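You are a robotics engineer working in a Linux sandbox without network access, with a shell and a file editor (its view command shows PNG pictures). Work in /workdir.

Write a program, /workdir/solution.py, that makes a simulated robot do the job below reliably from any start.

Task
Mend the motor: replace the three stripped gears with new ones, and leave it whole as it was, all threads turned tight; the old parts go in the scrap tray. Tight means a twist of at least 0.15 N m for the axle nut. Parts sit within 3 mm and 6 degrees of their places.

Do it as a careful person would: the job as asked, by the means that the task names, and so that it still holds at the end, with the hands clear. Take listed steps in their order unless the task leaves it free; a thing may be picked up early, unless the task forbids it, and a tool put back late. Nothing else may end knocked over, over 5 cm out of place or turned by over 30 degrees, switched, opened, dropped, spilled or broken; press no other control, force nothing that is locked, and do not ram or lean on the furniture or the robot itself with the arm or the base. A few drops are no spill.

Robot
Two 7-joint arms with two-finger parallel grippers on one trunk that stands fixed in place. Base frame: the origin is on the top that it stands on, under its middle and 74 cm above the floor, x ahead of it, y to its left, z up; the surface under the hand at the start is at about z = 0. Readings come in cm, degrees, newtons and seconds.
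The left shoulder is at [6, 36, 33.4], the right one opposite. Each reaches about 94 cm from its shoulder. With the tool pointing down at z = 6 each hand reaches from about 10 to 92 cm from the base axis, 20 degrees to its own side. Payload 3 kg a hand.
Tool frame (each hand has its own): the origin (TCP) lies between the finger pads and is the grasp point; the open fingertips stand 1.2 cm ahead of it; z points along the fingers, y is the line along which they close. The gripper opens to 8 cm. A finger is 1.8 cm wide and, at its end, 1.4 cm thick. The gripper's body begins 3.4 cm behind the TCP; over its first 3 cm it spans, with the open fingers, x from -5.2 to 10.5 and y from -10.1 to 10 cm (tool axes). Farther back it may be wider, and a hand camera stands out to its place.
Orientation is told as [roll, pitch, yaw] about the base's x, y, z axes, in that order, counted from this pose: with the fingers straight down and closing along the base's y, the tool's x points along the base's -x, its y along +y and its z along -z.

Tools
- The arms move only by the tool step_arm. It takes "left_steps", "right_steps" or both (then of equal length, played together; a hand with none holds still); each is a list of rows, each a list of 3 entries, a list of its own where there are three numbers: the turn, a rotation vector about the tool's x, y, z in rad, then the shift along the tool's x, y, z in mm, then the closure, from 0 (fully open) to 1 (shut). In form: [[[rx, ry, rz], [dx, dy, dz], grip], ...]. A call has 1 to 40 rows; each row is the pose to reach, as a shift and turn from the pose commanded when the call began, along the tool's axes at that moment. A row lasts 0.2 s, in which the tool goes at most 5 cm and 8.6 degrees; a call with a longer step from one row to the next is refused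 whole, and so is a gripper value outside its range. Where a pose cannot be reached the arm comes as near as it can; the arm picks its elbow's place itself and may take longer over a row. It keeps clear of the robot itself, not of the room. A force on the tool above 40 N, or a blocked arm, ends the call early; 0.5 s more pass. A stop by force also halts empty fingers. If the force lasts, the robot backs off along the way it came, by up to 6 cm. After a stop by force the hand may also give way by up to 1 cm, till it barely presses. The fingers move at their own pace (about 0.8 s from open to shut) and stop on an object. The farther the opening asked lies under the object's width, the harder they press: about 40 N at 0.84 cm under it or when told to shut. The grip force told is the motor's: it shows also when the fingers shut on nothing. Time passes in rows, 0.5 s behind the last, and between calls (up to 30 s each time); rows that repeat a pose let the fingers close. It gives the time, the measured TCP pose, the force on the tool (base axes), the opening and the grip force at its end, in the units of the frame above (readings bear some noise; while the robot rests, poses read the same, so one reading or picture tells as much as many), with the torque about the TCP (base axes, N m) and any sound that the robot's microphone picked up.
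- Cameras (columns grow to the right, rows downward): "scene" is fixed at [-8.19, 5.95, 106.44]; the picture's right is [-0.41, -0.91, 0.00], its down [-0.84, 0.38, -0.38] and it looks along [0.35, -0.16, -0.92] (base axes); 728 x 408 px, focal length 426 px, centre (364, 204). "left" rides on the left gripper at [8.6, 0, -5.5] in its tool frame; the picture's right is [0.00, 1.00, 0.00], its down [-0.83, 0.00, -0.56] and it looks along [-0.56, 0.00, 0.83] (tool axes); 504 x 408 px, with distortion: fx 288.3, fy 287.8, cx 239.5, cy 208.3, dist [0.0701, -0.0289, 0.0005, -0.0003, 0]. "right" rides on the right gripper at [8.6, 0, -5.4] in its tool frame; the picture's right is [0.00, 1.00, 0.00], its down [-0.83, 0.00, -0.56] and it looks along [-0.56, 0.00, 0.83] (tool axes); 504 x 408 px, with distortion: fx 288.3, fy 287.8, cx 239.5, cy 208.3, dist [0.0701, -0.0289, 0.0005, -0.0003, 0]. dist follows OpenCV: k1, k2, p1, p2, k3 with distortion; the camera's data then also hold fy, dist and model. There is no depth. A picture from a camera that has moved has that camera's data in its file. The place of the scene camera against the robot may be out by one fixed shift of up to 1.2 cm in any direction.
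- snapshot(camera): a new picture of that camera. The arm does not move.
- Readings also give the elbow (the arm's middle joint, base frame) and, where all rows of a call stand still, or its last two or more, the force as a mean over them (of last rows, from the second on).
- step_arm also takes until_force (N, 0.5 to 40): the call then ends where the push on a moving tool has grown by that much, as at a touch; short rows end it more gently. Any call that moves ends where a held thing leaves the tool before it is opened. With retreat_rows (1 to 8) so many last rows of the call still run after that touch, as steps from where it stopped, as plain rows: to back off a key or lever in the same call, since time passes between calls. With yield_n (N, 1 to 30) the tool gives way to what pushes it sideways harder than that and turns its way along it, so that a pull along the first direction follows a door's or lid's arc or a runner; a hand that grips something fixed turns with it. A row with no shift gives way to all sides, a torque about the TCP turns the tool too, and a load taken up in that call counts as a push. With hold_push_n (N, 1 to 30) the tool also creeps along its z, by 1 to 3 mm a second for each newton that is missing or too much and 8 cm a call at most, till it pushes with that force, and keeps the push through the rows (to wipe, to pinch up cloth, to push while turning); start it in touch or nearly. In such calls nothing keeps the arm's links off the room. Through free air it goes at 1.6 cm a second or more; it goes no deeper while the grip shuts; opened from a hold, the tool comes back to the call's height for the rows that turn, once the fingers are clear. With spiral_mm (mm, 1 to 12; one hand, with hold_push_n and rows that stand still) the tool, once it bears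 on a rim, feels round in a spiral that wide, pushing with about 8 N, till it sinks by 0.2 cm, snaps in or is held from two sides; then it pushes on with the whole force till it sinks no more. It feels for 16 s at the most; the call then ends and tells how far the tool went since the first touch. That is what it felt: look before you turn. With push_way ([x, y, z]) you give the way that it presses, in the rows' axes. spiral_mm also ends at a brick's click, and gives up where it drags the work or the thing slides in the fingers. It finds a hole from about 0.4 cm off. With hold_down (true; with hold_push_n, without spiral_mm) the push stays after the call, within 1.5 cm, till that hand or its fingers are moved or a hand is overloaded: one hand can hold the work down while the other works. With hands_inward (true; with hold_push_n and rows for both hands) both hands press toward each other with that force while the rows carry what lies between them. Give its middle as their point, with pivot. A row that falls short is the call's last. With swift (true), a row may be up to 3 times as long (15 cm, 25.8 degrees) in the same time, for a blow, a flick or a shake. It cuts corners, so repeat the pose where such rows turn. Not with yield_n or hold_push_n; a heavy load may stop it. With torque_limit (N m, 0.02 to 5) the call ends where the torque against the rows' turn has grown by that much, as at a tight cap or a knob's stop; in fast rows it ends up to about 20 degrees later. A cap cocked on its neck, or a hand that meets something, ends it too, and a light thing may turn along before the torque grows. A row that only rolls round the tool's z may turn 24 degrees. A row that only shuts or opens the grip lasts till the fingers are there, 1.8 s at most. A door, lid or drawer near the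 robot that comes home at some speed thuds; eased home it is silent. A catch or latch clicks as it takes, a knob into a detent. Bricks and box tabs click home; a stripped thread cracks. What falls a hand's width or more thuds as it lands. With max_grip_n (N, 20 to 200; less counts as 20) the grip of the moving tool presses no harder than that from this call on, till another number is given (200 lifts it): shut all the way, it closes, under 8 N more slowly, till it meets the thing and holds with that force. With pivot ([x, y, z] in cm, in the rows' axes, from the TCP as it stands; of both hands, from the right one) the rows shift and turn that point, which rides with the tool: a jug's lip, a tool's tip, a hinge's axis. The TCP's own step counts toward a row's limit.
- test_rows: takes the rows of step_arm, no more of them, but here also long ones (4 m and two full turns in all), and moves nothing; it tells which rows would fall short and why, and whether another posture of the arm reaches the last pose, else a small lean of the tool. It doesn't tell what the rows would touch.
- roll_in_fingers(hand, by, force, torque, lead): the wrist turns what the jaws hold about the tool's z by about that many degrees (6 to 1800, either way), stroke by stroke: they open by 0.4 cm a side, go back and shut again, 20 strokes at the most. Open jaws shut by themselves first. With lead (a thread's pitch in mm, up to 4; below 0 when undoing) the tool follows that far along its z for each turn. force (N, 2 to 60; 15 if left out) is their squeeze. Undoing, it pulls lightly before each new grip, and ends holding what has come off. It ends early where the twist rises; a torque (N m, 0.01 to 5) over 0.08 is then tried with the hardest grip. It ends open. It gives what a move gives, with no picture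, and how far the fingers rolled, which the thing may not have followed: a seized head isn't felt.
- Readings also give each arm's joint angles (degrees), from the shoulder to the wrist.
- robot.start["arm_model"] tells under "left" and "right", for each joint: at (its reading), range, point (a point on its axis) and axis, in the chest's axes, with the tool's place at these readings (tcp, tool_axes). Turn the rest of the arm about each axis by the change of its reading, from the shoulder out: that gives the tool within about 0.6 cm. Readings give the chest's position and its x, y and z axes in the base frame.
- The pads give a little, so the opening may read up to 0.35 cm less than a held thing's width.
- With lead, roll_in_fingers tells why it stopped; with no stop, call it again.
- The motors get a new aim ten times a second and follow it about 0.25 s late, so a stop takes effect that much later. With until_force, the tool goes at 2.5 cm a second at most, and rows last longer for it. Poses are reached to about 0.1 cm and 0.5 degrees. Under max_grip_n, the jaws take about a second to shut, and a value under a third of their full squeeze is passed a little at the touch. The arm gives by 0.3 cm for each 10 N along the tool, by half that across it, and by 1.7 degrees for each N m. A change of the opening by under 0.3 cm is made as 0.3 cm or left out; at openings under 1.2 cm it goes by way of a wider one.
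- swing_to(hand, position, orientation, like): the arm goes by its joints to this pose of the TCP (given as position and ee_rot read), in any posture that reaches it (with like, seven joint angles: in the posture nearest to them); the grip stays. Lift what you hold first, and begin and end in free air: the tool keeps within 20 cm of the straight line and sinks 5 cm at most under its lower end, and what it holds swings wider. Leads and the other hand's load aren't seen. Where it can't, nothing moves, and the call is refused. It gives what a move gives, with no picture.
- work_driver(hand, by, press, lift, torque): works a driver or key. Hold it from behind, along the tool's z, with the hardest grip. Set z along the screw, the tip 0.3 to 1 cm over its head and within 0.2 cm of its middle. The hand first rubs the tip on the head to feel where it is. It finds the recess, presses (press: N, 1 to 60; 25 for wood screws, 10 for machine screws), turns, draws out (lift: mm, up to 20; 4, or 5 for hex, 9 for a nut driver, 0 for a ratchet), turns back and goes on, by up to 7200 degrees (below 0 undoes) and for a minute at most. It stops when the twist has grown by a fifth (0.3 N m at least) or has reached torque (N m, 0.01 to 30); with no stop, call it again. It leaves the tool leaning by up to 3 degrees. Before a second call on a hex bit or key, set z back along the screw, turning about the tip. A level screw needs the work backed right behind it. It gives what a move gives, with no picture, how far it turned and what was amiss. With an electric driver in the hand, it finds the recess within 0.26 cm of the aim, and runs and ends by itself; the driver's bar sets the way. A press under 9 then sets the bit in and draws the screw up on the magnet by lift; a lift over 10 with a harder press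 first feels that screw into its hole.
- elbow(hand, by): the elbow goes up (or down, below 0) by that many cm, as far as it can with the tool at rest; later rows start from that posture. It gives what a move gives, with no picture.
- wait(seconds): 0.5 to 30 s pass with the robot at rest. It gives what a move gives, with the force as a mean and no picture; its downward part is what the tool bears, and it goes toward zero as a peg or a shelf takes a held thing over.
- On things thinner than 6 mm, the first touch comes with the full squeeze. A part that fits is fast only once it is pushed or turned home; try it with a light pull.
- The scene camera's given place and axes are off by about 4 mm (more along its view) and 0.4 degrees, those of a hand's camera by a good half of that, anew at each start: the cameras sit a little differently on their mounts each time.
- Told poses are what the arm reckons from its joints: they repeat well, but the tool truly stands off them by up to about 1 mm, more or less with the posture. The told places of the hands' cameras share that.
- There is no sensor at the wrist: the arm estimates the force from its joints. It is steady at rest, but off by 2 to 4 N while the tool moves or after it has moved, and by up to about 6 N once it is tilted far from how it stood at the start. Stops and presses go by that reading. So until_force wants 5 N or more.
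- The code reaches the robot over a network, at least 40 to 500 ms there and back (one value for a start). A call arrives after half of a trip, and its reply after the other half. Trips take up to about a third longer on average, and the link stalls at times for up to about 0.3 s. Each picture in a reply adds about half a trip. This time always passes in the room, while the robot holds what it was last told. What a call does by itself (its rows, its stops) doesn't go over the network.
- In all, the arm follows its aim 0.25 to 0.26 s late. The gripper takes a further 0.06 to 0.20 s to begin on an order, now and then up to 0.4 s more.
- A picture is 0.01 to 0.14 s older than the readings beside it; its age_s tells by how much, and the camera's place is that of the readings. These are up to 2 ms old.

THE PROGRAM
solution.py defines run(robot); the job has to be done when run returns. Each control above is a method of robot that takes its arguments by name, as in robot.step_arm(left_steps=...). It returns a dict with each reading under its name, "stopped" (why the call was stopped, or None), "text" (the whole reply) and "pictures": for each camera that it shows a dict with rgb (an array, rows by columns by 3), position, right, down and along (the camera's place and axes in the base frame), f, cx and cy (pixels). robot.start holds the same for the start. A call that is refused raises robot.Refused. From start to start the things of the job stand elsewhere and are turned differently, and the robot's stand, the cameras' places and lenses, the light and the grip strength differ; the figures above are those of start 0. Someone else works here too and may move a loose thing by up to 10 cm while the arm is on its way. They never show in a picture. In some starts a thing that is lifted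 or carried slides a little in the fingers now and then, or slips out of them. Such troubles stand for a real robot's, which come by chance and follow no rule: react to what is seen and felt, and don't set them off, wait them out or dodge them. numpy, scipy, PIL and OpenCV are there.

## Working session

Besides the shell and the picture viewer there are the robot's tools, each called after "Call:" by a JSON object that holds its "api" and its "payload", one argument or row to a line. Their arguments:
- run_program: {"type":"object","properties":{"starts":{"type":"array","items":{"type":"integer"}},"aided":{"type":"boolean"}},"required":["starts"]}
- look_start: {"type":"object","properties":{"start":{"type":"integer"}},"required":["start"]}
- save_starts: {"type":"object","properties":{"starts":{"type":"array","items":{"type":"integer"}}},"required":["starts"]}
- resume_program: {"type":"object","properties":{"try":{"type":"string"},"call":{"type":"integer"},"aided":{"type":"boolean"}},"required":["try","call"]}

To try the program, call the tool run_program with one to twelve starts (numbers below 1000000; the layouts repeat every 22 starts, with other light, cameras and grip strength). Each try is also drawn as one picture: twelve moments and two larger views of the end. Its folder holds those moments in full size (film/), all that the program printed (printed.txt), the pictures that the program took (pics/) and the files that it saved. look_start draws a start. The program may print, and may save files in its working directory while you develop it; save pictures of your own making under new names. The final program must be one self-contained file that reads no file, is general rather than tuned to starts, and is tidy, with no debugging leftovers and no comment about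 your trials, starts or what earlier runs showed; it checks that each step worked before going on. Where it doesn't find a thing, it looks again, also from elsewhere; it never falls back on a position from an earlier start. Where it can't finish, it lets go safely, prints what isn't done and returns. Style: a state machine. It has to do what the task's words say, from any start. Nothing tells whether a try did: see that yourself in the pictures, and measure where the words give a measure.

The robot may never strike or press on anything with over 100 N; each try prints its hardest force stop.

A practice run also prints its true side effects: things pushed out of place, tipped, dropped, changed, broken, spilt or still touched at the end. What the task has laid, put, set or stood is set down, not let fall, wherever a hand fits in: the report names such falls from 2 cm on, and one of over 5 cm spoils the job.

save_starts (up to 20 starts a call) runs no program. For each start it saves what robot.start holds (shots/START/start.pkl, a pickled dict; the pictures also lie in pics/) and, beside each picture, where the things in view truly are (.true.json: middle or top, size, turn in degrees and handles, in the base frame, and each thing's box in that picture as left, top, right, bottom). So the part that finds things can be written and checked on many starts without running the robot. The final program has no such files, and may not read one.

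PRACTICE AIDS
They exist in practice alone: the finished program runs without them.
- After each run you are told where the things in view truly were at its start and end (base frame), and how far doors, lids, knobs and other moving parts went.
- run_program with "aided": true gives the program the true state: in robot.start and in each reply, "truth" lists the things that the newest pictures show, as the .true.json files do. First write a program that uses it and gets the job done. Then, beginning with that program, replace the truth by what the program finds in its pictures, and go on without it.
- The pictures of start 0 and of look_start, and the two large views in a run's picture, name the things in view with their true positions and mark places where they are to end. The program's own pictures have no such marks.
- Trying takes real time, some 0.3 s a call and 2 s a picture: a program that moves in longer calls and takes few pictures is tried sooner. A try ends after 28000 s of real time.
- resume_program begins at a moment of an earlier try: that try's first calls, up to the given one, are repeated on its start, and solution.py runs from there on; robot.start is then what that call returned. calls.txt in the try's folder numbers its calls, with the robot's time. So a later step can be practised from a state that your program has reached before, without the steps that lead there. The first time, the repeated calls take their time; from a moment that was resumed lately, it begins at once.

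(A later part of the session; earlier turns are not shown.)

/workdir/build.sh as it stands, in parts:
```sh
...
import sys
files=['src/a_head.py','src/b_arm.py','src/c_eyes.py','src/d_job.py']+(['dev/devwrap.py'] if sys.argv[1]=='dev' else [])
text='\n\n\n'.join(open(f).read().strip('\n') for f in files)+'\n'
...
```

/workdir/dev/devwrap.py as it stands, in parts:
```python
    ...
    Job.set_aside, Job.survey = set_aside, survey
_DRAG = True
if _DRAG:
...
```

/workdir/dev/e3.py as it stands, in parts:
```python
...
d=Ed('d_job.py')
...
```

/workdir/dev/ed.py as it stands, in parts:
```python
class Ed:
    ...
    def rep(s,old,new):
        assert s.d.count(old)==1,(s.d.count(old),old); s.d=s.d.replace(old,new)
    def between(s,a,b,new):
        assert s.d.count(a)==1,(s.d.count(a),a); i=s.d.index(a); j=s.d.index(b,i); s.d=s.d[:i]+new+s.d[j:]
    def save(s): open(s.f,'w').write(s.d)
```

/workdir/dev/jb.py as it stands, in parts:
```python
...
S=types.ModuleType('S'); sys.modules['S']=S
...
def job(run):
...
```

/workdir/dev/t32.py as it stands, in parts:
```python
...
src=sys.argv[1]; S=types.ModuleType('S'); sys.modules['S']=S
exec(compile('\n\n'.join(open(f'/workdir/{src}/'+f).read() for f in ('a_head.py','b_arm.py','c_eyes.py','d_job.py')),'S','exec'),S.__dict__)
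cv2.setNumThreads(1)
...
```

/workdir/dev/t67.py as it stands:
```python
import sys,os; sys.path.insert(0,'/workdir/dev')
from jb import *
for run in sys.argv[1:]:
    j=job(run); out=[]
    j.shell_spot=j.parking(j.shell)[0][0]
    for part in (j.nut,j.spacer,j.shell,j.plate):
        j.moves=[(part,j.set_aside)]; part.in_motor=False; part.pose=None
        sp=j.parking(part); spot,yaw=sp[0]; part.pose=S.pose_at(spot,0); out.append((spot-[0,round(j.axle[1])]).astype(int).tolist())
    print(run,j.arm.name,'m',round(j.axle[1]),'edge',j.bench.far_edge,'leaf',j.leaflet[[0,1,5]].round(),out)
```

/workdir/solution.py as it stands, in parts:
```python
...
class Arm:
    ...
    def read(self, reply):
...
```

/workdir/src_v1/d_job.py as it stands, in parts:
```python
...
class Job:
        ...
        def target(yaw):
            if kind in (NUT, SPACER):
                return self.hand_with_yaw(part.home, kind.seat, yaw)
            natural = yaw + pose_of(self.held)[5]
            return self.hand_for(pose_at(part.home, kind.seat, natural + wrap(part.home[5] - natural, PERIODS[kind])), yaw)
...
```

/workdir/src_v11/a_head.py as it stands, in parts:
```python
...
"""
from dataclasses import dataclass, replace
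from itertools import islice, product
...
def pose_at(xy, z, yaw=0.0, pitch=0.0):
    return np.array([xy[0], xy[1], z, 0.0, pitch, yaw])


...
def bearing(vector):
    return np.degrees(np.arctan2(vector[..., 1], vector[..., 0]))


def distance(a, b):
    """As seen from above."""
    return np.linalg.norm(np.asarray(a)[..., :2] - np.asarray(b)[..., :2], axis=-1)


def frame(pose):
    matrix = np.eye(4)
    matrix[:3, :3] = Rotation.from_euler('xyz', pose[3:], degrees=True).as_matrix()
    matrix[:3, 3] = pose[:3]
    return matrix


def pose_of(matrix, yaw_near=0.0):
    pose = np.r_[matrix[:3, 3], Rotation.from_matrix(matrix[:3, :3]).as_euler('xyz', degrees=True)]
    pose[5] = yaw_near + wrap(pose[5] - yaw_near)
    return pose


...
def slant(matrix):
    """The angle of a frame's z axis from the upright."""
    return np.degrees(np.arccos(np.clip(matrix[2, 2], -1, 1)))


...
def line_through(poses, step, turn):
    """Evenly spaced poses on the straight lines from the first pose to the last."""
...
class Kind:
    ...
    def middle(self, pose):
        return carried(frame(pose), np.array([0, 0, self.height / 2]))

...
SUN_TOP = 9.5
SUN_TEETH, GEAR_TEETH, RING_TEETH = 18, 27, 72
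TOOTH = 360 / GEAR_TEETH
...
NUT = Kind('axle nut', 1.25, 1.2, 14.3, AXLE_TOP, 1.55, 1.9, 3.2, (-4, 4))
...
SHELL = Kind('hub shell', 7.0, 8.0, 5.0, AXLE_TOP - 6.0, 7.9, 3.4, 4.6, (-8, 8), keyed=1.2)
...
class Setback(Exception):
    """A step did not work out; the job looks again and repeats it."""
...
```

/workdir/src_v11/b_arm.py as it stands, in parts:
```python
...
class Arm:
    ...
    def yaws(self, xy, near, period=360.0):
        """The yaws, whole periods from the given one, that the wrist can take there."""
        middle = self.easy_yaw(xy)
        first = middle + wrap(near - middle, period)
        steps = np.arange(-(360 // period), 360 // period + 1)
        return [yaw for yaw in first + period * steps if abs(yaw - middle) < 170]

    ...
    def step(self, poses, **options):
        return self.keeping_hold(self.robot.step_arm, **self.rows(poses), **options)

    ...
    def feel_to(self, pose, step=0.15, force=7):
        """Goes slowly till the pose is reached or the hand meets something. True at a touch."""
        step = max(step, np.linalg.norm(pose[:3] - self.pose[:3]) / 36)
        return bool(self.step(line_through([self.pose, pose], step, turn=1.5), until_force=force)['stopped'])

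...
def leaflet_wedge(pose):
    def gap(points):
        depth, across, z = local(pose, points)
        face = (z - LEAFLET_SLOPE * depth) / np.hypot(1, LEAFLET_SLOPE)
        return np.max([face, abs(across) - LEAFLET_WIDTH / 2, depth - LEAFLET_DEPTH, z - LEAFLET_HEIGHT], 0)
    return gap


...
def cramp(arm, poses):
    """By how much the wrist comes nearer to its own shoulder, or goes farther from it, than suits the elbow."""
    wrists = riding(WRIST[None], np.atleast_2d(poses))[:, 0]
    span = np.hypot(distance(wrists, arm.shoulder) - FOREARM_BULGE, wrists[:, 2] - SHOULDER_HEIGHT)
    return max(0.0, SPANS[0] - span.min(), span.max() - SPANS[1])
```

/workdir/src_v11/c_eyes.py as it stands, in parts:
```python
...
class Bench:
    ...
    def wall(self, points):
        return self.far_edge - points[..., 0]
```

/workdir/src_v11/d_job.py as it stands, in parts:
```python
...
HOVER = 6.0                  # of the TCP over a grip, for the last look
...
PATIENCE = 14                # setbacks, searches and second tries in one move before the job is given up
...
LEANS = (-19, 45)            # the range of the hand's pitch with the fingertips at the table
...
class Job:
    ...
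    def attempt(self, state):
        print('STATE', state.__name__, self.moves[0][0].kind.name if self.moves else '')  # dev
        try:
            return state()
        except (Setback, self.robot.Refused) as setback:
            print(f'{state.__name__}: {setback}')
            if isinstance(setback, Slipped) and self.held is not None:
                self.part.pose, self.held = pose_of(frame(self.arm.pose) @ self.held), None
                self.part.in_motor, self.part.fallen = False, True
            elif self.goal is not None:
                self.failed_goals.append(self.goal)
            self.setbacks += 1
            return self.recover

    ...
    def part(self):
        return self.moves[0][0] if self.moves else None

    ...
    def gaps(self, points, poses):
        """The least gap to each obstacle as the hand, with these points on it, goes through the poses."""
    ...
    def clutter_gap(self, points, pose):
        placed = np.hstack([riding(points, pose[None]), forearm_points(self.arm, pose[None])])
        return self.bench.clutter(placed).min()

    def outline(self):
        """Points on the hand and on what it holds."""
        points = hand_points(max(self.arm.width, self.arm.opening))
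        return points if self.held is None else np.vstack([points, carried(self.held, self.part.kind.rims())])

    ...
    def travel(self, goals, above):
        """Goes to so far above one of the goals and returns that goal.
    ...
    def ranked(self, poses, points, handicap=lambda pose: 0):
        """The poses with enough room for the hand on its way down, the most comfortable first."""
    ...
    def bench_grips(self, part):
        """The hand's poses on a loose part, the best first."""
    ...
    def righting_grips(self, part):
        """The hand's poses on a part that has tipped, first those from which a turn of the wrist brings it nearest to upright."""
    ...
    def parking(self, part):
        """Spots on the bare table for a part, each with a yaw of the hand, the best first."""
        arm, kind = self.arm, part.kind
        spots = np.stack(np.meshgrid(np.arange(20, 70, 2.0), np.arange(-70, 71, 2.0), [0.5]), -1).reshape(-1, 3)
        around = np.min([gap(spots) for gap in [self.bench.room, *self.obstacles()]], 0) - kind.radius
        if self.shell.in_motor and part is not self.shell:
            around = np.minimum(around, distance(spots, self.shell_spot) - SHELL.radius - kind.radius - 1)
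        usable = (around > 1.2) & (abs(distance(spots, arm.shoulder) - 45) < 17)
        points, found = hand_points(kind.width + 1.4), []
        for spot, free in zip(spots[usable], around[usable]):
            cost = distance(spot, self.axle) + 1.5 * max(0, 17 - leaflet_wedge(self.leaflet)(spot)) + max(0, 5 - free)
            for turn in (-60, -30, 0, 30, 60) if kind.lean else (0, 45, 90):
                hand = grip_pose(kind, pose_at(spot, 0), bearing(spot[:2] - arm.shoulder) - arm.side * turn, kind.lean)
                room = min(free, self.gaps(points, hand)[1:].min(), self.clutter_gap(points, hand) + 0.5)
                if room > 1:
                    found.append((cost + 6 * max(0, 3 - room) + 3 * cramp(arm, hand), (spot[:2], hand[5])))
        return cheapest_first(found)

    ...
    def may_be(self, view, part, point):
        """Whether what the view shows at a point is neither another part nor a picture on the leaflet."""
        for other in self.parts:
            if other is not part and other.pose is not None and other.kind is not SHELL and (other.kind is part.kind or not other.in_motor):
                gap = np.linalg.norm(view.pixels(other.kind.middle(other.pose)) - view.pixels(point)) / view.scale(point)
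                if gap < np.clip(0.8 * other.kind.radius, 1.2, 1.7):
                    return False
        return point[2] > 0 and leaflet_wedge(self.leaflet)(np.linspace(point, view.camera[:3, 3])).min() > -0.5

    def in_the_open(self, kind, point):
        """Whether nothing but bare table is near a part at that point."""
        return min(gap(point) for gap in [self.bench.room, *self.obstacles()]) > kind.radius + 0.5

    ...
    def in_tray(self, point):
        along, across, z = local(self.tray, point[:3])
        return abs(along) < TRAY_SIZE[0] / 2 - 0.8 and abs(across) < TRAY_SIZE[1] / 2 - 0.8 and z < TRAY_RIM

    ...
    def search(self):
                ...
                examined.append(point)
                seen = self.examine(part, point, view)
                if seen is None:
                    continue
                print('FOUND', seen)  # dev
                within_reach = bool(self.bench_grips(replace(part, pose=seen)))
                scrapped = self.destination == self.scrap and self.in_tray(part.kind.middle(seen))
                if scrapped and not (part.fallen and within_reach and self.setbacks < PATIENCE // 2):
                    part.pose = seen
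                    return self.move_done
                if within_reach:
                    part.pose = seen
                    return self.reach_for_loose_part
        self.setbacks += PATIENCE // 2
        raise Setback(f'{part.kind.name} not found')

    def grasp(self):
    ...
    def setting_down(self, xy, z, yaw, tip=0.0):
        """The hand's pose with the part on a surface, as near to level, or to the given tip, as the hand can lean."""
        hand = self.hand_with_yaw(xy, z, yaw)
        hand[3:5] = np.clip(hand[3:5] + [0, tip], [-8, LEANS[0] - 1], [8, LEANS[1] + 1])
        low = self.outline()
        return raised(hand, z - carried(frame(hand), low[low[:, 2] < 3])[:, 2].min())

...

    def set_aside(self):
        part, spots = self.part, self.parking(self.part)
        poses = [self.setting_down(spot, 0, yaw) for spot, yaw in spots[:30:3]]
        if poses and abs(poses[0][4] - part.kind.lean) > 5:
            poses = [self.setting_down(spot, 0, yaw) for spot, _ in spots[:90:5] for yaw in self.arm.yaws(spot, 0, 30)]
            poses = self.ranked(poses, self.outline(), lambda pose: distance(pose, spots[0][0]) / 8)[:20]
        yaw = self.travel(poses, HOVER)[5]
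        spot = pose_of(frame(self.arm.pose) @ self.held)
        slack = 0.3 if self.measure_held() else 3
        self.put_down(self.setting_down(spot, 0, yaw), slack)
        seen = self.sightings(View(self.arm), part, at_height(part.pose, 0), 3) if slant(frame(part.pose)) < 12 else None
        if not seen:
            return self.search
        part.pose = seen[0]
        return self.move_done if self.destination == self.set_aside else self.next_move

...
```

```bash
cd /workdir; sed -n 262,280p src/d_job.py; python - <<'P'
import sys; sys.path.insert(0,'dev')
from ed import Ed
e=Ed('d_job.py')
e.rep("""            cost = distance(spot, self.axle) + 1.5 * max(0, 17 - leaflet_wedge(self.leaflet)(spot)) + max(0, 5 - free)
""","""            hemmed_in = 1.5 * max(0, 17 - leaflet_wedge(self.leaflet)(spot)) + 2.5 * max(0, 17 - self.bench.wall(spot))
            cost = distance(spot, self.axle) + hemmed_in + max(0, 5 - free)
""")
e.rep("""            if other is not part and other.pose is not None and other.kind is not SHELL and (other.kind is part.kind or not other.in_motor):
""","""            alike = SHELL not in (part.kind, other.kind) and (other.kind is part.kind or not other.in_motor)
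            if other is not part and other.pose is not None and alike:
""")
e.save()
P
python dev/t67.py 044_start314 044_start315 044_start316 044_start318 044_start319 044_start320 043_start311 043_start308
```

```text
    def parking(self, part):
        """Spots on the bare table for a part, each with a yaw of the hand, the best first."""
        arm, kind = self.arm, part.kind
        spots = np.stack(np.meshgrid(np.arange(20, 70, 2.0), np.arange(-70, 71, 2.0), [0.5]), -1).reshape(-1, 3)
        around = np.min([gap(spots) for gap in [self.bench.room, *self.obstacles()]], 0) - kind.radius
        if self.shell.in_motor and part is not self.shell:
            around = np.minimum(around, distance(spots, self.shell_spot) - SHELL.radius - kind.radius - 1)
        usable = (around > 1.2) & (abs(distance(spots, arm.shoulder) - 45) < 17)
        points, found = hand_points(kind.width + 1.4), []
        for spot, free in zip(spots[usable], around[usable]):
            cost = distance(spot, self.axle) + 1.5 * max(0, 17 - leaflet_wedge(self.leaflet)(spot)) + max(0, 5 - free)
            for turn in (-60, -30, 0, 30, 60) if kind.lean else (0, 45, 90):
                hand = grip_pose(kind, pose_at(spot, 0), bearing(spot[:2] - arm.shoulder) - arm.side * turn, kind.lean)
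                room = min(free, self.gaps(points, hand)[1:].min(), self.clutter_gap(points, hand) + 0.5)
                if room > 1:
                    found.append((cost + 6 * max(0, 3 - room) + 3 * cramp(arm, hand), (spot[:2], hand[5])))
        return cheapest_first(found)

044_start314 left m -8 edge 74.0 leaf [35. -8. -1.] [[26, 8], [56, 38], [42, 34], [56, 48]]
044_start315 left m -8 edge 73.0 leaf [34. -5. -1.] [[38, 32], [56, 48], [48, 40], [52, 58]]
044_start316 left m 2 edge 73.0 leaf [36.  5. -1.] [[40, 32], [56, 50], [48, 40], [50, 62]]
044_start318 right m 12 edge 73.0 leaf [34. 13. -0.] [[56, -38], [52, -42], [44, -32], [56, -50]]
044_start319 left m 2 edge 73.0 leaf [36.  1.  5.] [[56, 48], [42, 28], [48, 38], [52, 56]]
044_start320 left m 2 edge 73.0 leaf [36.  3. -4.] [[28, 4], [40, 30], [50, 38], [56, 54]]
043_start311 left m 2 edge 73.0 leaf [35. -0. 14.] [[30, -22], [50, 42], [40, 34], [56, 48]]
043_start308 left m -8 edge 73.0 leaf [34. -8. -0.] [[40, 30], [56, 48], [48, 38], [52, 56]]
```

```bash
cd /workdir; python - <<'P'
import sys; sys.path.insert(0,'dev')
from ed import Ed
e=Ed('d_job.py')
e.between("    def set_aside(self):","        yaw = self.travel(poses, HOVER)[5]", '''    def parking_poses(self):
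        """The hand's poses that lay the held part on the table, the best first.
        Where the hand has to lean for that, they leave it room to take the part anew with the opposite lean."""
        spots, points = self.parking(self.part), self.outline()
        poses = [self.setting_down(spot, 0, yaw) for spot, yaw in spots[:30:3]]
        if not poses or abs(poses[0][4] - self.part.kind.lean) <= 5:
            return poses

        def handicap(pose):
            regrip = pose_at(pose, pose[2], pose[5], sum(LEANS) - pose[4])
            room = min(self.gaps(points, regrip)[1:].min(), self.clutter_gap(points, regrip) + 1.5)
            return distance(pose, spots[0][0]) / 8 + 3 * max(0, 2.5 - room) + cramp(self.arm, regrip)

        poses = [self.setting_down(spot, 0, yaw) for spot, _ in spots[:90:5] for yaw in self.arm.yaws(spot, 0, 30)]
        return self.ranked(poses, points, handicap)[:20]

    def set_aside(self):
        part = self.part
''')
e.rep("yaw = self.travel(poses, HOVER)[5]","yaw = self.travel(self.parking_poses(), HOVER)[5]")
e.rep("""                if within_reach:
                    part.pose = seen
                    return self.reach_for_loose_part
        self.setbacks += PATIENCE // 2
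""","""                part.pose = seen
                if within_reach:
                    return self.reach_for_loose_part
                self.setbacks += PATIENCE // 2
                raise Setback(f'{part.kind.name} lies where the hand has no room')
        self.setbacks += PATIENCE // 2
""")
e.save()
P
grep -n -A28 "examined = \[\]" src/d_job.py; cat > dev/t68.py <<'P'
import sys,os; sys.path.insert(0,'/workdir/dev')
from jb import *
for run in sys.argv[1:]:
    j=job(run); n=j.nut; j.moves=[(n,j.fit)]; n.in_motor=False; j.arm.opening=0; j.arm.width=2.36
    for lean in (-19,45):
        hand=S.pose_at([25,2],1.62,-107,lean); n.pose=np.array([25,2,1.2,180,0,0.])
        j.held=np.linalg.inv(S.frame(hand))@S.frame(n.pose); t=time.time()
        poses=j.parking_poses(); held=j.held; t=time.time()-t
        for p in poses[:2]:
            m=S.frame(p)@held; j.held=None
            up=m[:3,2]; mid=S.NUT.middle(S.pose_of(m))
            turn=S.Rotation.from_euler('ZY',[S.bearing(up),107],degrees=True)
            n.pose=np.r_[np.r_[mid[:2],1.1]-turn.apply([0,0,.6]),turn.as_euler('xyz',degrees=True)]
            g=j.righting_grips(n); j.held=held
            print(run[-3:],lean,p,round(S.slant(m)),'next',g[0][4:],round(t,1))
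P
python dev/t68.py 044_start315 044_start316 044_start318 044_start320
```

```text
518:        examined = []
519-        for view in self.sweep(part.pose):
520-            for point in self.clues(view, part)[:3]:
521-                if sum(np.linalg.norm(point - other) < 1 for other in examined) >= (3 if self.in_the_open(part.kind, point) else 1):
522-                    continue
523-                examined.append(point)
524-                seen = self.examine(part, point, view)
525-                if seen is None:
526-                    continue
527-                print('FOUND', seen)  # dev
528-                within_reach = bool(self.bench_grips(replace(part, pose=seen)))
529-                scrapped = self.destination == self.scrap and self.in_tray(part.kind.middle(seen))
530-                if scrapped and not (part.fallen and within_reach and self.setbacks < PATIENCE // 2):
531-                    part.pose = seen
532-                    return self.move_done
533-                part.pose = seen
534-                if within_reach:
535-                    return self.reach_for_loose_part
536-                self.setbacks += PATIENCE // 2
537-                raise Setback(f'{part.kind.name} lies where the hand has no room')
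538-        self.setbacks += PATIENCE // 2
539-        raise Setback(f'{part.kind.name} not found')
540-
541-    def grasp(self):
542-        arm, part = self.arm, self.part
543-        arm.move(raised(self.grip, 2.2), step=1.5)
544-        arm.feel_to(self.grip, step=0.3)
545-        if arm.pose[2] > self.grip[2] + 0.25:
546-            raise Setback('the fingers do not get down to the part')
315 -19 [56.   40.    1.52  0.   46.   90.  ] 115 next [-19.  90.] 0.7
315 -19 [58.   38.    1.52  0.   46.   90.  ] 115 next [-19.  90.] 0.7
315 45 [ 52.    44.     1.52   0.   -20.   -60.  ] 115 next [-19. 120.] 0.7
315 45 [ 56.    40.     1.52   0.   -20.    90.  ] 115 next [-19. -90.] 0.7
316 -19 [56.   54.    1.52  0.   46.   90.  ] 115 next [-19.  90.] 0.7
316 -19 [58.   52.    1.52  0.   46.   90.  ] 115 next [-19.  90.] 0.7
316 45 [ 56.    54.     1.52   0.   -20.    90.  ] 115 next [-19. -90.] 0.8
316 45 [ 58.    52.     1.52   0.   -20.    90.  ] 115 next [-19. -90.] 0.8
318 -19 [ 54.   -24.     1.52   0.    46.    60.  ] 115 next [-19.  60.] 0.6
318 -19 [ 52.   -26.     1.52   0.    46.   150.  ] 115 next [-19. 150.] 0.6
318 45 [ 54.   -24.     1.52   0.   -20.    60.  ] 115 next [45. 60.] 0.7
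318 45 [ 52.   -26.     1.52   0.   -20.   150.  ] 115 next [-19. -30.] 0.7
320 -19 [54.   50.    1.52  0.   46.   60.  ] 115 next [-19.  60.] 0.7
320 -19 [56.   48.    1.52  0.   46.   90.  ] 115 next [-19.  90.] 0.7
320 45 [ 54.    50.     1.52   0.   -20.    60.  ] 115 next [ -19. -120.] 0.8
320 45 [ 56.    48.     1.52   0.   -20.    90.  ] 115 next [-19. -90.] 0.8
```

```bash
cd /workdir; python - <<'P'
import sys; sys.path.insert(0,'dev')
from ed import Ed
e=Ed('d_job.py')
e.between("                within_reach = bool(self.bench_grips(replace","    def grasp(self):", '''                part.pose = seen
                within_reach = bool(self.bench_grips(part))
                scrapped = self.destination == self.scrap and self.in_tray(part.kind.middle(seen))
                if scrapped and not (part.fallen and within_reach and self.setbacks < PATIENCE // 2):
                    return self.move_done
                if not within_reach:
                    raise Lost(f'{part.kind.name} lies where the hand has no room')
                return self.reach_for_loose_part
        raise Lost(f'{part.kind.name} not found')

''')
e.rep("            self.setbacks += 1\n            return self.recover","            self.setbacks += PATIENCE // 2 + 1 if isinstance(setback, Lost) else 1\n            return self.recover")
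e.save()
e=Ed('a_head.py')
e.rep("from dataclasses import dataclass, replace","from dataclasses import dataclass")
e.d=e.d.rstrip('\n')+'''


class Lost(Setback):
    """A whole search has not brought the part within reach."""
'''
e.save()
P
grep -n "replace" src/*.py; sed -i 's/^_DRAG = True/_DRAG = False/' dev/devwrap.py; ./build.sh final; python - <<'P'
import ast,re,collections
src=open('/workdir/solution.py').read(); t=ast.parse(src)
loads=collections.Counter(n.id for n in ast.walk(t) if isinstance(n,ast.Name) and isinstance(n.ctx,ast.Load))
attrs=collections.Counter(n.attr for n in ast.walk(t) if isinstance(n,ast.Attribute) and isinstance(n.ctx,ast.Load))
for n in t.body:
    names=[]
    if isinstance(n,(ast.FunctionDef,ast.ClassDef)): names=[n.name]
    elif isinstance(n,ast.Assign): names=[m.id for x in n.targets for m in ast.walk(x) if isinstance(m,ast.Name)]
    elif isinstance(n,(ast.Import,ast.ImportFrom)): names=[a.asname or a.name for a in n.names]
    for k in names:
        if not loads[k]: print('unused',k)
    if isinstance(n,ast.ClassDef):
        for m in n.body:
            k=m.name if isinstance(m,ast.FunctionDef) else m.target.id if isinstance(m,ast.AnnAssign) else None
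            if k and not attrs[k] and not k.startswith('__'): print('unused member',n.name,k)
for n in ast.walk(t):
    if isinstance(n,ast.Attribute) and isinstance(n.ctx,ast.Store) and not attrs[n.attr]: print('attr never read',n.attr)
    if isinstance(n,ast.FunctionDef):
        st={m.id for m in ast.walk(n) if isinstance(m,ast.Name) and isinstance(m.ctx,ast.Store)}|{a.arg for a in n.args.args}
        ld={m.id for m in ast.walk(n) if isinstance(m,ast.Name) and isinstance(m.ctx,ast.Load)}
        for k in st-ld-{'_','self'}: print('unused local',n.name,k)
import builtins
defined={m.id for m in ast.walk(t) if isinstance(m,ast.Name) and isinstance(m.ctx,ast.Store)}|{m.name for m in ast.walk(t) if isinstance(m,(ast.FunctionDef,ast.ClassDef,ast.ExceptHandler))}|{a.arg for a in ast.walk(t) if isinstance(a,ast.arg)}|{a.asname or a.name for a in ast.walk(t) if isinstance(a,ast.alias)}|set(dir(builtins))
print('undefined',set(loads)-defined)
print(len(src.splitlines()),max(map(len,src.splitlines())))
P
grep -n "print(\|truth\|open(" solution.py; grep -n "stopped\b" solution.py | head; grep -n "feel_to(" solution.py | head -20
```

```text
unused SUN_TEETH
unused RING_TEETH
unused run
undefined set()
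1751 135
969:            print(f'{state.__name__}: {setback}')
1206:    def in_the_open(self, kind, point):
1214:        return lowest > -0.6 and not inside and not (lowest > 0.7 and self.in_the_open(kind, middle))
1252:        alone = self.in_the_open(kind, middle)
1417:                if sum(np.linalg.norm(point - other) < 1 for other in examined) >= (3 if self.in_the_open(part.kind, point) else 1):
1727:        print('Not done:', ', '.join(f'{move.__name__} {part.kind.name}' for part, move in self.moves) or 'the last check')
1746:        print('The motor is mended.')
240:        if holding and (self.width < 0.6 or 'left the' in (reply['stopped'] or '')):
256:            if reply['stopped'] or np.linalg.norm(self.pose[:3] - line[:first + 22][-1][:3]) > 1:
257:                raise Setback(reply['stopped'] or 'a pose is out of reach')
262:        return bool(self.step(line_through([self.pose, pose], step, turn=1.5), until_force=force)['stopped'])
277:        return reply['stopped'] or ''
259:    def feel_to(self, pose, step=0.15, force=7):
1436:        arm.feel_to(self.grip, step=0.3)
1503:        self.arm.feel_to(raised(pose, 1.0), step=0.3)
1505:            self.arm.feel_to(raised(pose, -0.5), step=0.12, force=6)
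1612:            arm.feel_to(raised(entry, -0.6), step=0.1, force=force)
1632:            arm.feel_to(raised(turned(goal, twist), -0.1), step=0.2, force=10)
1732:            self.arm.feel_to(raised(self.arm.pose, -carried(frame(self.arm.pose), self.outline())[:, 2].min()))
```

```bash
cd /workdir; python - <<'P'
import sys; sys.path.insert(0,'dev')
from ed import Ed
e=Ed('a_head.py')
e.rep("SUN_TEETH, GEAR_TEETH, RING_TEETH = 18, 27, 72","GEAR_TEETH = 27")
e.save()
e=Ed('b_arm.py')
e.rep("or the hand meets something. True at a touch.","or the hand meets something.")
e.rep("return bool(self.step(line_through([self.pose, pose], step, turn=1.5), until_force=force)['stopped'])","self.step(line_through([self.pose, pose], step, turn=1.5), until_force=force)")
e.save()
e=Ed('d_job.py')
e.rep("""                if sum(np.linalg.norm(point - other) < 1 for other in examined) >= (3 if self.in_the_open(part.kind, point) else 1):
""","""                looks = sum(np.linalg.norm(point - other) < 1 for other in examined)
                if looks >= (3 if self.in_the_open(part.kind, point) else 1):
""")
e.save()
P
./build.sh final; cp -r src src_v12; cp solution.py dev/final_v12.py; grep -c "# dev" solution.py; awk 'length>130' solution.py | wc -l; python -c "import solution"
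```

```text
0
3
```

Call:
{"api": "run_program", "payload": {
  "starts": [400,401,402,403,404,405,406,407,408,409,410,411]
}}

```text
start 400: the program ran to its end; ended at 920 s after 391 calls; force stops 0; side effects: none; picture: runs/045_start400/film.png
truly, at the start (base frame, cm): planet gear middle [23.6, -14.4, 2.9], turned -95.0 degrees; planet gear middle [22.9, -21.8, 2.9], turned -64.0 degrees; planet gear middle [22.2, -29.3, 2.9], turned -33.0 degrees; hub shell middle [15.0, 2.0, 9.0], turned -90.0 degrees; axle nut middle [15.0, 2.0, 14.9], turned -90.0 degrees; mot scrap top [24.6, 22.5, 0.4], turned -101.0 degrees; hub motor leaflet middle [44.0, 2.0, 13.3], turned -90.0 degrees; white lead middle [45.9, -46.0, 0.3]; gear board middle [22.9, -21.8, 1.5], turned -95.0 degrees; yellow lead middle [38.2, -47.6, 0.3]; green lead middle [30.3, -47.5, 0.3]
truly, at the end (base frame, cm): hub shell middle [15.0, 2.0, 9.0], turned -90.0 degrees; axle nut middle [15.0, 2.0, 14.9], turned 71.0 degrees; stripped gear middle [27.2, 19.8, 1.0], turned -15.0 degrees; stripped gear middle [22.0, 20.6, 1.0], turned -16.0 degrees; stripped gear middle [23.3, 15.9, 1.0], turned -96.0 degrees; mot scrap top [24.6, 22.5, 0.4], turned -101.0 degrees; hub motor core middle [15.0, 2.0, 8.0], turned -90.0 degrees; scrap tray middle [24.6, 22.5, 1.5], turned -101.0 degrees; hub motor leaflet middle [44.0, 2.0, 13.3], turned -90.0 degrees; gear board middle [22.9, -21.8, 1.5], turned -95.0 degrees
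grasp: the part has left the fingers
The motor is mended.

start 401: the program ran to its end; ended at 1016 s after 359 calls; force stops 0; side effects: none; picture: runs/045_start401/film.png
truly, at the start (base frame, cm): planet gear middle [27.3, -24.5, 2.9], turned -103.0 degrees; planet gear middle [25.7, -31.8, 2.9], turned -72.0 degrees; planet gear middle [24.0, -39.1, 2.9], turned -41.0 degrees; hub shell middle [15.0, -8.0, 9.0], turned -90.0 degrees; axle nut middle [15.0, -8.0, 14.9], turned -90.0 degrees; mot scrap top [23.1, 17.3, 0.4], turned -88.0 degrees; hub motor leaflet middle [45.1, -6.3, 13.3], turned -85.0 degrees; yellow lead middle [38.2, -57.6, 0.3]; green lead middle [30.3, -57.5, 0.3]; white lead middle [45.9, -56.0, 0.3]; yellow plug middle [36.1, -67.1, 0.6], turned 0.0 degrees; yellow plug middle [40.1, -67.1, 0.6], turned 0.0 degrees; white plug middle [43.9, -65.6, 0.6], turned 0.0 degrees; green plug middle [32.3, -67.1, 0.6], turned 0.0 degrees; green plug middle [28.3, -67.1, 0.6], turned 0.0 degrees; white plug middle [47.9, -65.6, 0.6], turned 0.0 degrees
truly, at the end (base frame, cm): hub shell middle [15.0, -8.0, 9.0], turned -90.0 degrees; axle nut middle [15.0, -8.0, 14.9], turned -48.0 degrees; stripped gear middle [23.2, 10.4, 1.0], turned -89.0 degrees; stripped gear middle [26.2, 17.3, 1.0], turned 1.0 degrees; stripped gear middle [20.7, 19.6, 1.0], turned -4.0 degrees; mot scrap top [23.1, 17.3, 0.4], turned -88.0 degrees; scrap tray middle [23.1, 17.3, 1.5], turned -88.0 degrees; hub motor core middle [15.0, -8.0, 8.0], turned -90.0 degrees; hub motor leaflet middle [45.1, -6.3, 13.3], turned -85.0 degrees; yellow t-shirt middle [33.1, 44.1, 3.5], its own corners (two of the hem, then the upper outer ends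) [[27.1, 41.7, 0.1], [32.2, 46.4, 0.1], [43.9, 43.1, 0.1], [35.5, 40.3, 0.1]], the middle of its top edge [34.7, 41.9, 7.6], 17% lying open
The motor is mended.

start 402: the program ran to its end; ended at 957 s after 386 calls; force stops 0; side effects: none; picture: runs/045_start402/film.png
truly, at the start (base frame, cm): planet gear middle [24.9, -26.1, 2.9], turned -82.0 degrees; planet gear middle [26.0, -33.6, 2.9], turned -51.0 degrees; planet gear middle [27.0, -41.0, 2.9], turned -20.0 degrees; hub shell middle [15.0, -8.0, 9.0], turned -90.0 degrees; axle nut middle [15.0, -8.0, 14.9], turned -90.0 degrees; mot scrap top [20.5, 17.9, 0.4], turned -106.0 degrees; hub motor leaflet middle [44.4, -8.2, 13.3], turned -90.0 degrees; yellow lead middle [38.2, -57.6, 0.3]; green lead middle [30.3, -57.5, 0.3]; gear board middle [26.0, -33.6, 1.5], turned -82.0 degrees; white lead middle [45.9, -56.0, 0.3]; blue lead middle [22.6, -57.6, 0.3]; yellow plug middle [36.1, -67.1, 0.6], turned 0.0 degrees; green plug middle [32.3, -67.1, 0.6], turned 0.0 degrees; white plug middle [43.9, -65.6, 0.6], turned 0.0 degrees; yellow plug middle [40.1, -67.1, 0.6], turned 0.0 degrees
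truly, at the end (base frame, cm): hub shell middle [15.0, -8.0, 9.0], turned -90.0 degrees; axle nut middle [15.0, -8.0, 14.9], turned -109.0 degrees; stripped gear middle [18.5, 11.5, 1.0], turned -105.0 degrees; stripped gear middle [20.9, 20.5, 1.0], turned -44.0 degrees; stripped gear middle [22.5, 14.9, 1.0], turned -4.0 degrees; mot scrap top [20.5, 17.9, 0.4], turned -106.0 degrees; scrap tray middle [20.5, 17.9, 1.5], turned -106.0 degrees; hub motor core middle [15.0, -8.0, 8.0], turned -90.0 degrees; hub motor leaflet middle [44.4, -8.2, 13.3], turned -90.0 degrees; yellow t-shirt middle [33.1, 44.1, 3.5], its own corners (two of the hem, then the upper outer ends) [[27.1, 41.7, 0.1], [32.2, 46.4, 0.1], [43.9, 43.1, 0.1], [35.5, 40.3, 0.1]], the middle of its top edge [34.7, 41.9, 7.6], 17% lying open
The motor is mended.

start 403: the program ran to its end; ended at 914 s after 363 calls; force stops 0; side effects: none; picture: runs/045_start403/film.png
truly, at the start (base frame, cm): planet gear middle [27.0, -22.8, 2.9], turned -100.0 degrees; planet gear middle [25.7, -30.2, 2.9], turned -69.0 degrees; planet gear middle [24.4, -37.6, 2.9], turned -38.0 degrees; hub shell middle [15.0, -8.0, 9.0], turned -90.0 degrees; axle spacer middle [15.0, -8.0, 13.6], turned -90.0 degrees; axle nut middle [15.0, -8.0, 14.9], turned -90.0 degrees; hub motor leaflet middle [43.8, -6.0, 13.3], turned -91.0 degrees; yellow lead middle [38.2, -57.6, 0.3]; white lead middle [45.9, -56.0, 0.3]; green lead middle [30.3, -57.5, 0.3]; white plug middle [43.9, -65.6, 0.6], turned 0.0 degrees; yellow plug middle [40.1, -67.1, 0.6], turned 0.0 degrees; yellow plug middle [36.1, -67.1, 0.6], turned 0.0 degrees; white plug middle [47.9, -65.6, 0.6], turned 0.0 degrees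; green plug middle [32.3, -67.1, 0.6], turned 0.0 degrees; gear board middle [25.7, -30.2, 1.5], turned -100.0 degrees
truly, at the end (base frame, cm): hub shell middle [15.0, -8.0, 9.0], turned -90.0 degrees; axle spacer middle [15.0, -8.0, 13.6], turned -76.0 degrees; axle nut middle [15.0, -8.0, 14.9], turned -110.0 degrees; stripped gear middle [18.4, 15.0, 1.0], turned -30.0 degrees; stripped gear middle [15.4, 11.4, 1.0], turned -105.0 degrees; stripped gear middle [18.9, 20.1, 1.0], turned -49.0 degrees; mot scrap top [18.2, 17.6, 0.4], turned -115.0 degrees; scrap tray middle [18.2, 17.6, 1.5], turned -115.0 degrees; hub motor core middle [15.0, -8.0, 8.0], turned -90.0 degrees; hub motor leaflet middle [43.8, -6.0, 13.3], turned -91.0 degrees; yellow t-shirt middle [33.1, 44.1, 3.5], its own corners (two of the hem, then the upper outer ends) [[27.1, 41.7, 0.1], [32.2, 46.4, 0.1], [43.9, 43.1, 0.1], [35.5, 40.3, 0.1]], the middle of its top edge [34.7, 41.9, 7.6], 17% lying open
The motor is mended.

start 404: the program ran to its end; ended at 925 s after 353 calls; force stops 0; side effects: none; picture: runs/045_start404/film.png
truly, at the start (base frame, cm): planet gear middle [22.4, -14.7, 2.9], turned -88.0 degrees; planet gear middle [22.7, -22.2, 2.9], turned -57.0 degrees; planet gear middle [23.0, -29.7, 2.9], turned -26.0 degrees; hub shell middle [15.0, 2.0, 9.0], turned -90.0 degrees; axle nut middle [15.0, 2.0, 14.9], turned -90.0 degrees; mot scrap top [24.4, 27.1, 0.4], turned -101.0 degrees; hub motor leaflet middle [45.4, 4.9, 13.3], turned -91.0 degrees; white lead middle [45.9, -46.0, 0.3]
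truly, at the end (base frame, cm): hub shell middle [15.0, 2.0, 9.0], turned -90.0 degrees; axle nut middle [15.0, 2.0, 14.9], turned 72.0 degrees; stripped gear middle [25.5, 24.5, 1.0], turned -15.0 degrees; stripped gear middle [28.4, 31.0, 1.0], turned -16.0 degrees; stripped gear middle [23.3, 20.9, 1.0], turned -95.0 degrees; mot scrap top [24.4, 27.1, 0.4], turned -101.0 degrees; scrap tray middle [24.4, 27.1, 1.5], turned -101.0 degrees; hub motor core middle [15.0, 2.0, 8.0], turned -90.0 degrees; hub motor leaflet middle [45.4, 4.9, 13.3], turned -91.0 degrees; yellow t-shirt middle [33.1, 54.1, 3.5], its own corners (two of the hem, then the upper outer ends) [[27.1, 51.7, 0.1], [32.2, 56.4, 0.1], [43.9, 53.1, 0.1], [35.5, 50.3, 0.1]], the middle of its top edge [34.7, 51.9, 7.6], 17% lying open
The motor is mended.

start 405: the program ran to its end; ended at 916 s after 371 calls; force stops 0; side effects: none; picture: runs/045_start405/film.png
truly, at the start (base frame, cm): planet gear middle [22.9, -20.7, 2.9], turned -93.0 degrees; planet gear middle [22.5, -28.2, 2.9], turned -62.0 degrees; hub shell middle [15.0, -8.0, 9.0], turned -90.0 degrees; axle nut middle [15.0, -8.0, 14.9], turned -90.0 degrees; mot scrap top [22.4, 16.1, 0.4], turned -98.0 degrees; hub motor leaflet middle [43.0, -7.0, 13.3], turned -88.0 degrees; white lead middle [45.9, -56.0, 0.3]; yellow lead middle [38.2, -57.6, 0.3]; white plug middle [47.9, -65.6, 0.6], turned 0.0 degrees; white plug middle [43.9, -65.6, 0.6], turned 0.0 degrees; yellow plug middle [40.1, -67.1, 0.6], turned 0.0 degrees
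truly, at the end (base frame, cm): hub shell middle [15.0, -8.0, 9.0], turned -90.0 degrees; axle nut middle [15.0, -8.0, 14.9], turned -47.0 degrees; stripped gear middle [23.7, 13.7, 1.0], turned 0.0 degrees; stripped gear middle [21.4, 9.3, 1.0], turned -104.0 degrees; stripped gear middle [20.6, 18.9, 1.0], turned -19.0 degrees; mot scrap top [22.4, 16.1, 0.4], turned -98.0 degrees; scrap tray middle [22.4, 16.1, 1.5], turned -98.0 degrees; hub motor core middle [15.0, -8.0, 8.0], turned -90.0 degrees; hub motor leaflet middle [43.0, -7.0, 13.3], turned -88.0 degrees; gear board middle [22.5, -28.2, 1.5], turned -93.0 degrees; yellow t-shirt middle [33.1, 44.1, 3.5], its own corners (two of the hem, then the upper outer ends) [[27.1, 41.7, 0.1], [32.2, 46.4, 0.1], [43.9, 43.1, 0.1], [35.5, 40.3, 0.1]], the middle of its top edge [34.7, 41.9, 7.6], 17% lying open
The motor is mended.

start 406: the program ran to its end; ended at 1040 s after 439 calls; force stops 0; side effects: none; picture: runs/045_start406/film.png
truly, at the start (base frame, cm): planet gear middle [20.5, -3.2, 2.9], turned -80.0 degrees; planet gear middle [21.8, -10.6, 2.9], turned -49.0 degrees; planet gear middle [23.2, -18.0, 2.9], turned -18.0 degrees; hub shell middle [15.0, 12.0, 9.0], turned -90.0 degrees; axle spacer middle [15.0, 12.0, 13.6], turned -90.0 degrees; axle nut middle [15.0, 12.0, 14.9], turned -90.0 degrees; hub motor leaflet middle [43.3, 12.2, 13.3], turned -90.0 degrees; yellow t-shirt middle [33.1, 64.1, 3.5], its own corners (two of the hem, then the upper outer ends) [[27.1, 61.7, 0.1], [32.2, 66.4, 0.1], [43.9, 63.1, 0.1], [35.5, 60.3, 0.1]], the middle of its top edge [34.7, 61.9, 7.6], 17% lying open; scrap tray middle [25.0, 32.9, 1.5], turned -92.0 degrees
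truly, at the end (base frame, cm): planet gear middle [11.6, 12.0, 8.9], turned -7.0 degrees; planet gear middle [16.7, 9.1, 8.9], turned 153.0 degrees; planet gear middle [16.7, 14.9, 8.9], turned 7.0 degrees; hub shell middle [15.0, 12.0, 9.0], turned -90.0 degrees; axle spacer middle [15.0, 12.0, 13.6], turned -109.0 degrees; axle nut middle [15.0, 12.0, 14.9], turned 71.0 degrees; stripped gear middle [27.0, 35.0, 1.0], turned -165.0 degrees; stripped gear middle [23.3, 30.6, 1.0], turned -175.0 degrees; stripped gear middle [24.9, 26.1, 1.0], turned 91.0 degrees; mot scrap top [25.0, 32.9, 0.4], turned -92.0 degrees; scrap tray middle [25.0, 32.9, 1.5], turned -92.0 degrees; hub motor leaflet middle [43.3, 12.2, 13.3], turned -90.0 degrees; hub motor core middle [15.0, 12.0, 8.0], turned -90.0 degrees; yellow t-shirt middle [33.1, 64.1, 3.5], its own corners (two of the hem, then the upper outer ends) [[27.1, 61.7, 0.1], [32.2, 66.4, 0.1], [43.9, 63.1, 0.1], [35.5, 60.3, 0.1]], the middle of its top edge [34.7, 61.9, 7.6], 17% lying open
lift: the part has left the fingers
The motor is mended.

start 407: the program ran to its end; ended at 1014 s after 410 calls; force stops 0; side effects: none; picture: runs/045_start407/film.png
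truly, at the start (base frame, cm): planet gear middle [23.5, -13.9, 2.9], turned -89.0 degrees; planet gear middle [23.6, -21.4, 2.9], turned -58.0 degrees; planet gear middle [23.6, -28.9, 2.9], turned -27.0 degrees; hub shell middle [15.0, 2.0, 9.0], turned -90.0 degrees; axle nut middle [15.0, 2.0, 14.9], turned -90.0 degrees; mot scrap top [25.9, 27.8, 0.4], turned -91.0 degrees; hub motor leaflet middle [45.6, 1.9, 13.3], turned -85.0 degrees; scrap tray middle [25.9, 27.8, 1.5], turned -91.0 degrees
truly, at the end (base frame, cm): hub shell middle [15.0, 2.0, 9.0], turned -91.0 degrees; axle nut middle [15.0, 2.0, 14.9], turned 131.0 degrees; stripped gear middle [27.3, 25.4, 1.0], turned -1.0 degrees; stripped gear middle [25.7, 21.4, 1.0], turned -90.0 degrees; stripped gear middle [25.4, 30.7, 1.0], turned -50.0 degrees; mot scrap top [25.9, 27.8, 0.4], turned -91.0 degrees; scrap tray middle [25.9, 27.8, 1.5], turned -91.0 degrees; hub motor core middle [15.0, 2.0, 8.0], turned -90.0 degrees; hub motor leaflet middle [45.6, 1.9, 13.3], turned -85.0 degrees; yellow t-shirt middle [33.1, 54.1, 3.5], its own corners (two of the hem, then the upper outer ends) [[27.1, 51.7, 0.1], [32.2, 56.4, 0.1], [43.9, 53.1, 0.1], [35.5, 50.3, 0.1]], the middle of its top edge [34.7, 51.9, 7.6], 17% lying open
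fit: the part has left the fingers
grasp: the fingers do not get down to the part
The motor is mended.

start 408: the program ran to its end; ended at 1329 s after 683 calls; force stops 0; side effects: none; picture: runs/045_start408/film.png
truly, at the start (base frame, cm): planet gear middle [25.3, -13.2, 2.9], turned -115.0 degrees; planet gear middle [22.1, -20.0, 2.9], turned -84.0 degrees; planet gear middle [18.9, -26.7, 2.9], turned -53.0 degrees; hub shell middle [15.0, 2.0, 9.0], turned -90.0 degrees; axle nut middle [15.0, 2.0, 14.9], turned -90.0 degrees; mot scrap top [22.1, 25.6, 0.4], turned -116.0 degrees
truly, at the end (base frame, cm): hub shell middle [15.0, 2.0, 9.0], turned -90.0 degrees; axle spacer middle [15.0, 2.0, 13.7], turned -44.0 degrees; axle nut middle [15.2, 12.6, 0.6], turned 143.0 degrees; stripped gear middle [22.4, 23.0, 1.0], turned -31.0 degrees; stripped gear middle [27.2, 28.3, 1.0], turned -30.0 degrees; stripped gear middle [21.9, 30.8, 1.0], turned -5.0 degrees; mot scrap top [22.1, 25.6, 0.4], turned -116.0 degrees; hub motor core middle [15.0, 2.0, 8.0], turned -90.0 degrees; gear board middle [22.1, -19.9, 1.5], turned -115.0 degrees; hub motor leaflet middle [45.1, 2.6, 13.3], turned -93.0 degrees; scrap tray middle [22.1, 25.6, 1.5], turned -116.0 degrees
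screw_on: the nut does not come tight
unscrew: the nut does not come off
unscrew: the nut does not come off
unscrew: the nut does not come off
unscrew: the nut does not come off
unscrew: the nut does not come off
unscrew: the nut does not come off
unscrew: the nut does not come off
unscrew: the nut does not come off
unscrew: the nut does not come off
unscrew: the nut does not come off
unscrew: the nut does not come off
unscrew: the nut does not come off
unscrew: the nut does not come off
unscrew: the nut does not come off
Not done: fit axle nut

start 409: the program ran to its end; ended at 979 s after 405 calls; force stops 0; side effects: none; picture: runs/045_start409/film.png
truly, at the start (base frame, cm): planet gear middle [27.0, -25.3, 2.9], turned -108.0 degrees; planet gear middle [24.7, -32.5, 2.9], turned -77.0 degrees; planet gear middle [22.3, -39.6, 2.9], turned -46.0 degrees; hub shell middle [15.0, -8.0, 9.0], turned -90.0 degrees; axle nut middle [15.0, -8.0, 14.9], turned -90.0 degrees; mot scrap top [20.0, 13.9, 0.4], turned -104.0 degrees; hub motor leaflet middle [44.7, -7.0, 13.3], turned -86.0 degrees; white lead middle [45.9, -56.0, 0.3]; yellow lead middle [38.2, -57.6, 0.3]; gear board middle [24.7, -32.5, 1.5], turned -108.0 degrees; green lead middle [30.3, -57.5, 0.3]
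truly, at the end (base frame, cm): hub shell middle [15.0, -8.0, 9.0], turned -90.0 degrees; stripped gear middle [18.4, 7.3, 1.0], turned -106.0 degrees; stripped gear middle [20.0, 14.0, 1.0], turned -61.0 degrees; stripped gear middle [19.1, 19.2, 1.0], turned -36.0 degrees; mot scrap top [20.0, 13.9, 0.4], turned -104.0 degrees; scrap tray middle [20.0, 13.9, 1.5], turned -104.0 degrees; hub motor core middle [15.0, -8.0, 8.0], turned -90.0 degrees; hub motor leaflet middle [44.7, -7.0, 13.3], turned -86.0 degrees
set_aside: no way leads there
The motor is mended.

start 410: the program ran to its end; ended at 415 s after 144 calls; force stops 0; side effects: none; picture: runs/045_start410/film.png
truly, at the start (base frame, cm): planet gear middle [26.3, -21.5, 2.9], turned -103.0 degrees; planet gear middle [24.6, -28.8, 2.9], turned -72.0 degrees; planet gear middle [22.8, -36.1, 2.9], turned -41.0 degrees; hub shell middle [15.0, -8.0, 9.0], turned -90.0 degrees; axle spacer middle [15.0, -8.0, 13.6], turned -90.0 degrees; axle nut middle [15.0, -8.0, 14.9], turned -90.0 degrees; hub motor leaflet middle [43.8, -4.6, 13.3], turned -89.0 degrees; yellow lead middle [38.2, -57.6, 0.3]; white lead middle [45.9, -56.0, 0.3]; green lead middle [30.3, -57.5, 0.3]; white plug middle [43.9, -65.6, 0.6], turned 0.0 degrees; yellow plug middle [40.1, -67.1, 0.6], turned 0.0 degrees; yellow plug middle [36.1, -67.1, 0.6], turned 0.0 degrees; green plug middle [32.3, -67.1, 0.6], turned 0.0 degrees; white plug middle [47.9, -65.6, 0.6], turned 0.0 degrees
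truly, at the end (base frame, cm): planet gear middle [26.3, -21.5, 2.9], turned -103.0 degrees; planet gear middle [24.6, -28.8, 2.9], turned -72.0 degrees; planet gear middle [22.8, -36.1, 2.9], turned -41.0 degrees; retaining plate middle [32.5, 12.4, 1.9], turned -153.0 degrees; hub shell middle [48.2, 32.0, 4.0], turned 24.0 degrees; axle spacer middle [52.0, 48.0, 0.7], turned -19.0 degrees; axle nut middle [56.1, 42.0, 0.6], turned -8.0 degrees; stripped gear middle [11.6, -8.0, 8.9], turned 180.0 degrees; stripped gear middle [16.7, -10.9, 8.9], turned -60.0 degrees; stripped gear middle [16.7, -5.1, 8.9], turned 60.0 degrees; mot scrap top [22.8, 16.9, 0.4], turned -92.0 degrees; hub motor leaflet middle [43.9, -4.6, 13.3], turned -89.0 degrees; scrap tray middle [22.8, 16.9, 1.5], turned -92.0 degrees; hub motor core middle [15.0, -8.0, 8.0], turned -90.0 degrees; yellow t-shirt middle [33.1, 44.1, 3.5], its own corners (two of the hem, then the upper outer ends) [[27.1, 41.7, 0.1], [32.2, 46.4, 0.1], [43.9, 43.1, 0.1], [35.6, 40.2, 0.1]], the middle of its top edge [34.7, 41.9, 7.6], 17% lying open
set_aside: no way leads there
set_aside: no way leads there
set_aside: no way leads there
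set_aside: no way leads there
set_aside: no way leads there
set_aside: no way leads there
set_aside: no way leads there
set_aside: no way leads there
set_aside: no way leads there
set_aside: no way leads there
set_aside: no way leads there
set_aside: no way leads there
set_aside: no way leads there
set_aside: no way leads there
set_aside: no way leads there
set_aside: no way leads there
Not done: set_aside retaining plate, scrap stripped gear, scrap stripped gear, scrap stripped gear, fit new gear, fit new gear, fit new gear, fit retaining plate, fit hub shell, fit spacer, fit axle nut

start 411: the program ran to its end; ended at 923 s after 358 calls; force stops 0; side effects: none; picture: runs/045_start411/film.png
truly, at the start (base frame, cm): planet gear middle [23.2, -14.5, 2.9], turned -88.0 degrees; planet gear middle [23.5, -22.0, 2.9], turned -57.0 degrees; planet gear middle [23.8, -29.5, 2.9], turned -26.0 degrees; hub shell middle [15.0, 2.0, 9.0], turned -90.0 degrees; axle nut middle [15.0, 2.0, 14.9], turned -90.0 degrees; mot scrap top [23.4, 27.6, 0.4], turned -97.0 degrees; hub motor leaflet middle [44.0, 3.9, 13.3], turned -87.0 degrees
truly, at the end (base frame, cm): hub shell middle [15.0, 2.0, 9.0], turned -90.0 degrees; axle nut middle [15.0, 2.0, 14.9], turned 132.0 degrees; stripped gear middle [24.3, 25.2, 1.0], turned -16.0 degrees; stripped gear middle [27.0, 31.8, 1.0], turned -15.0 degrees; stripped gear middle [22.4, 21.4, 1.0], turned -85.0 degrees; mot scrap top [23.4, 27.6, 0.4], turned -97.0 degrees; scrap tray middle [23.4, 27.6, 1.5], turned -97.0 degrees; hub motor core middle [15.0, 2.0, 8.0], turned -90.0 degrees; hub motor leaflet middle [44.0, 3.9, 13.3], turned -87.0 degrees; yellow t-shirt middle [33.1, 54.1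, 3.5], its own corners (two of the hem, then the upper outer ends) [[27.1, 51.7, 0.1], [32.2, 56.4, 0.1], [43.9, 53.1, 0.1], [35.5, 50.3, 0.1]], the middle of its top edge [34.7, 51.9, 7.6], 17% lying open
The motor is mended.
```

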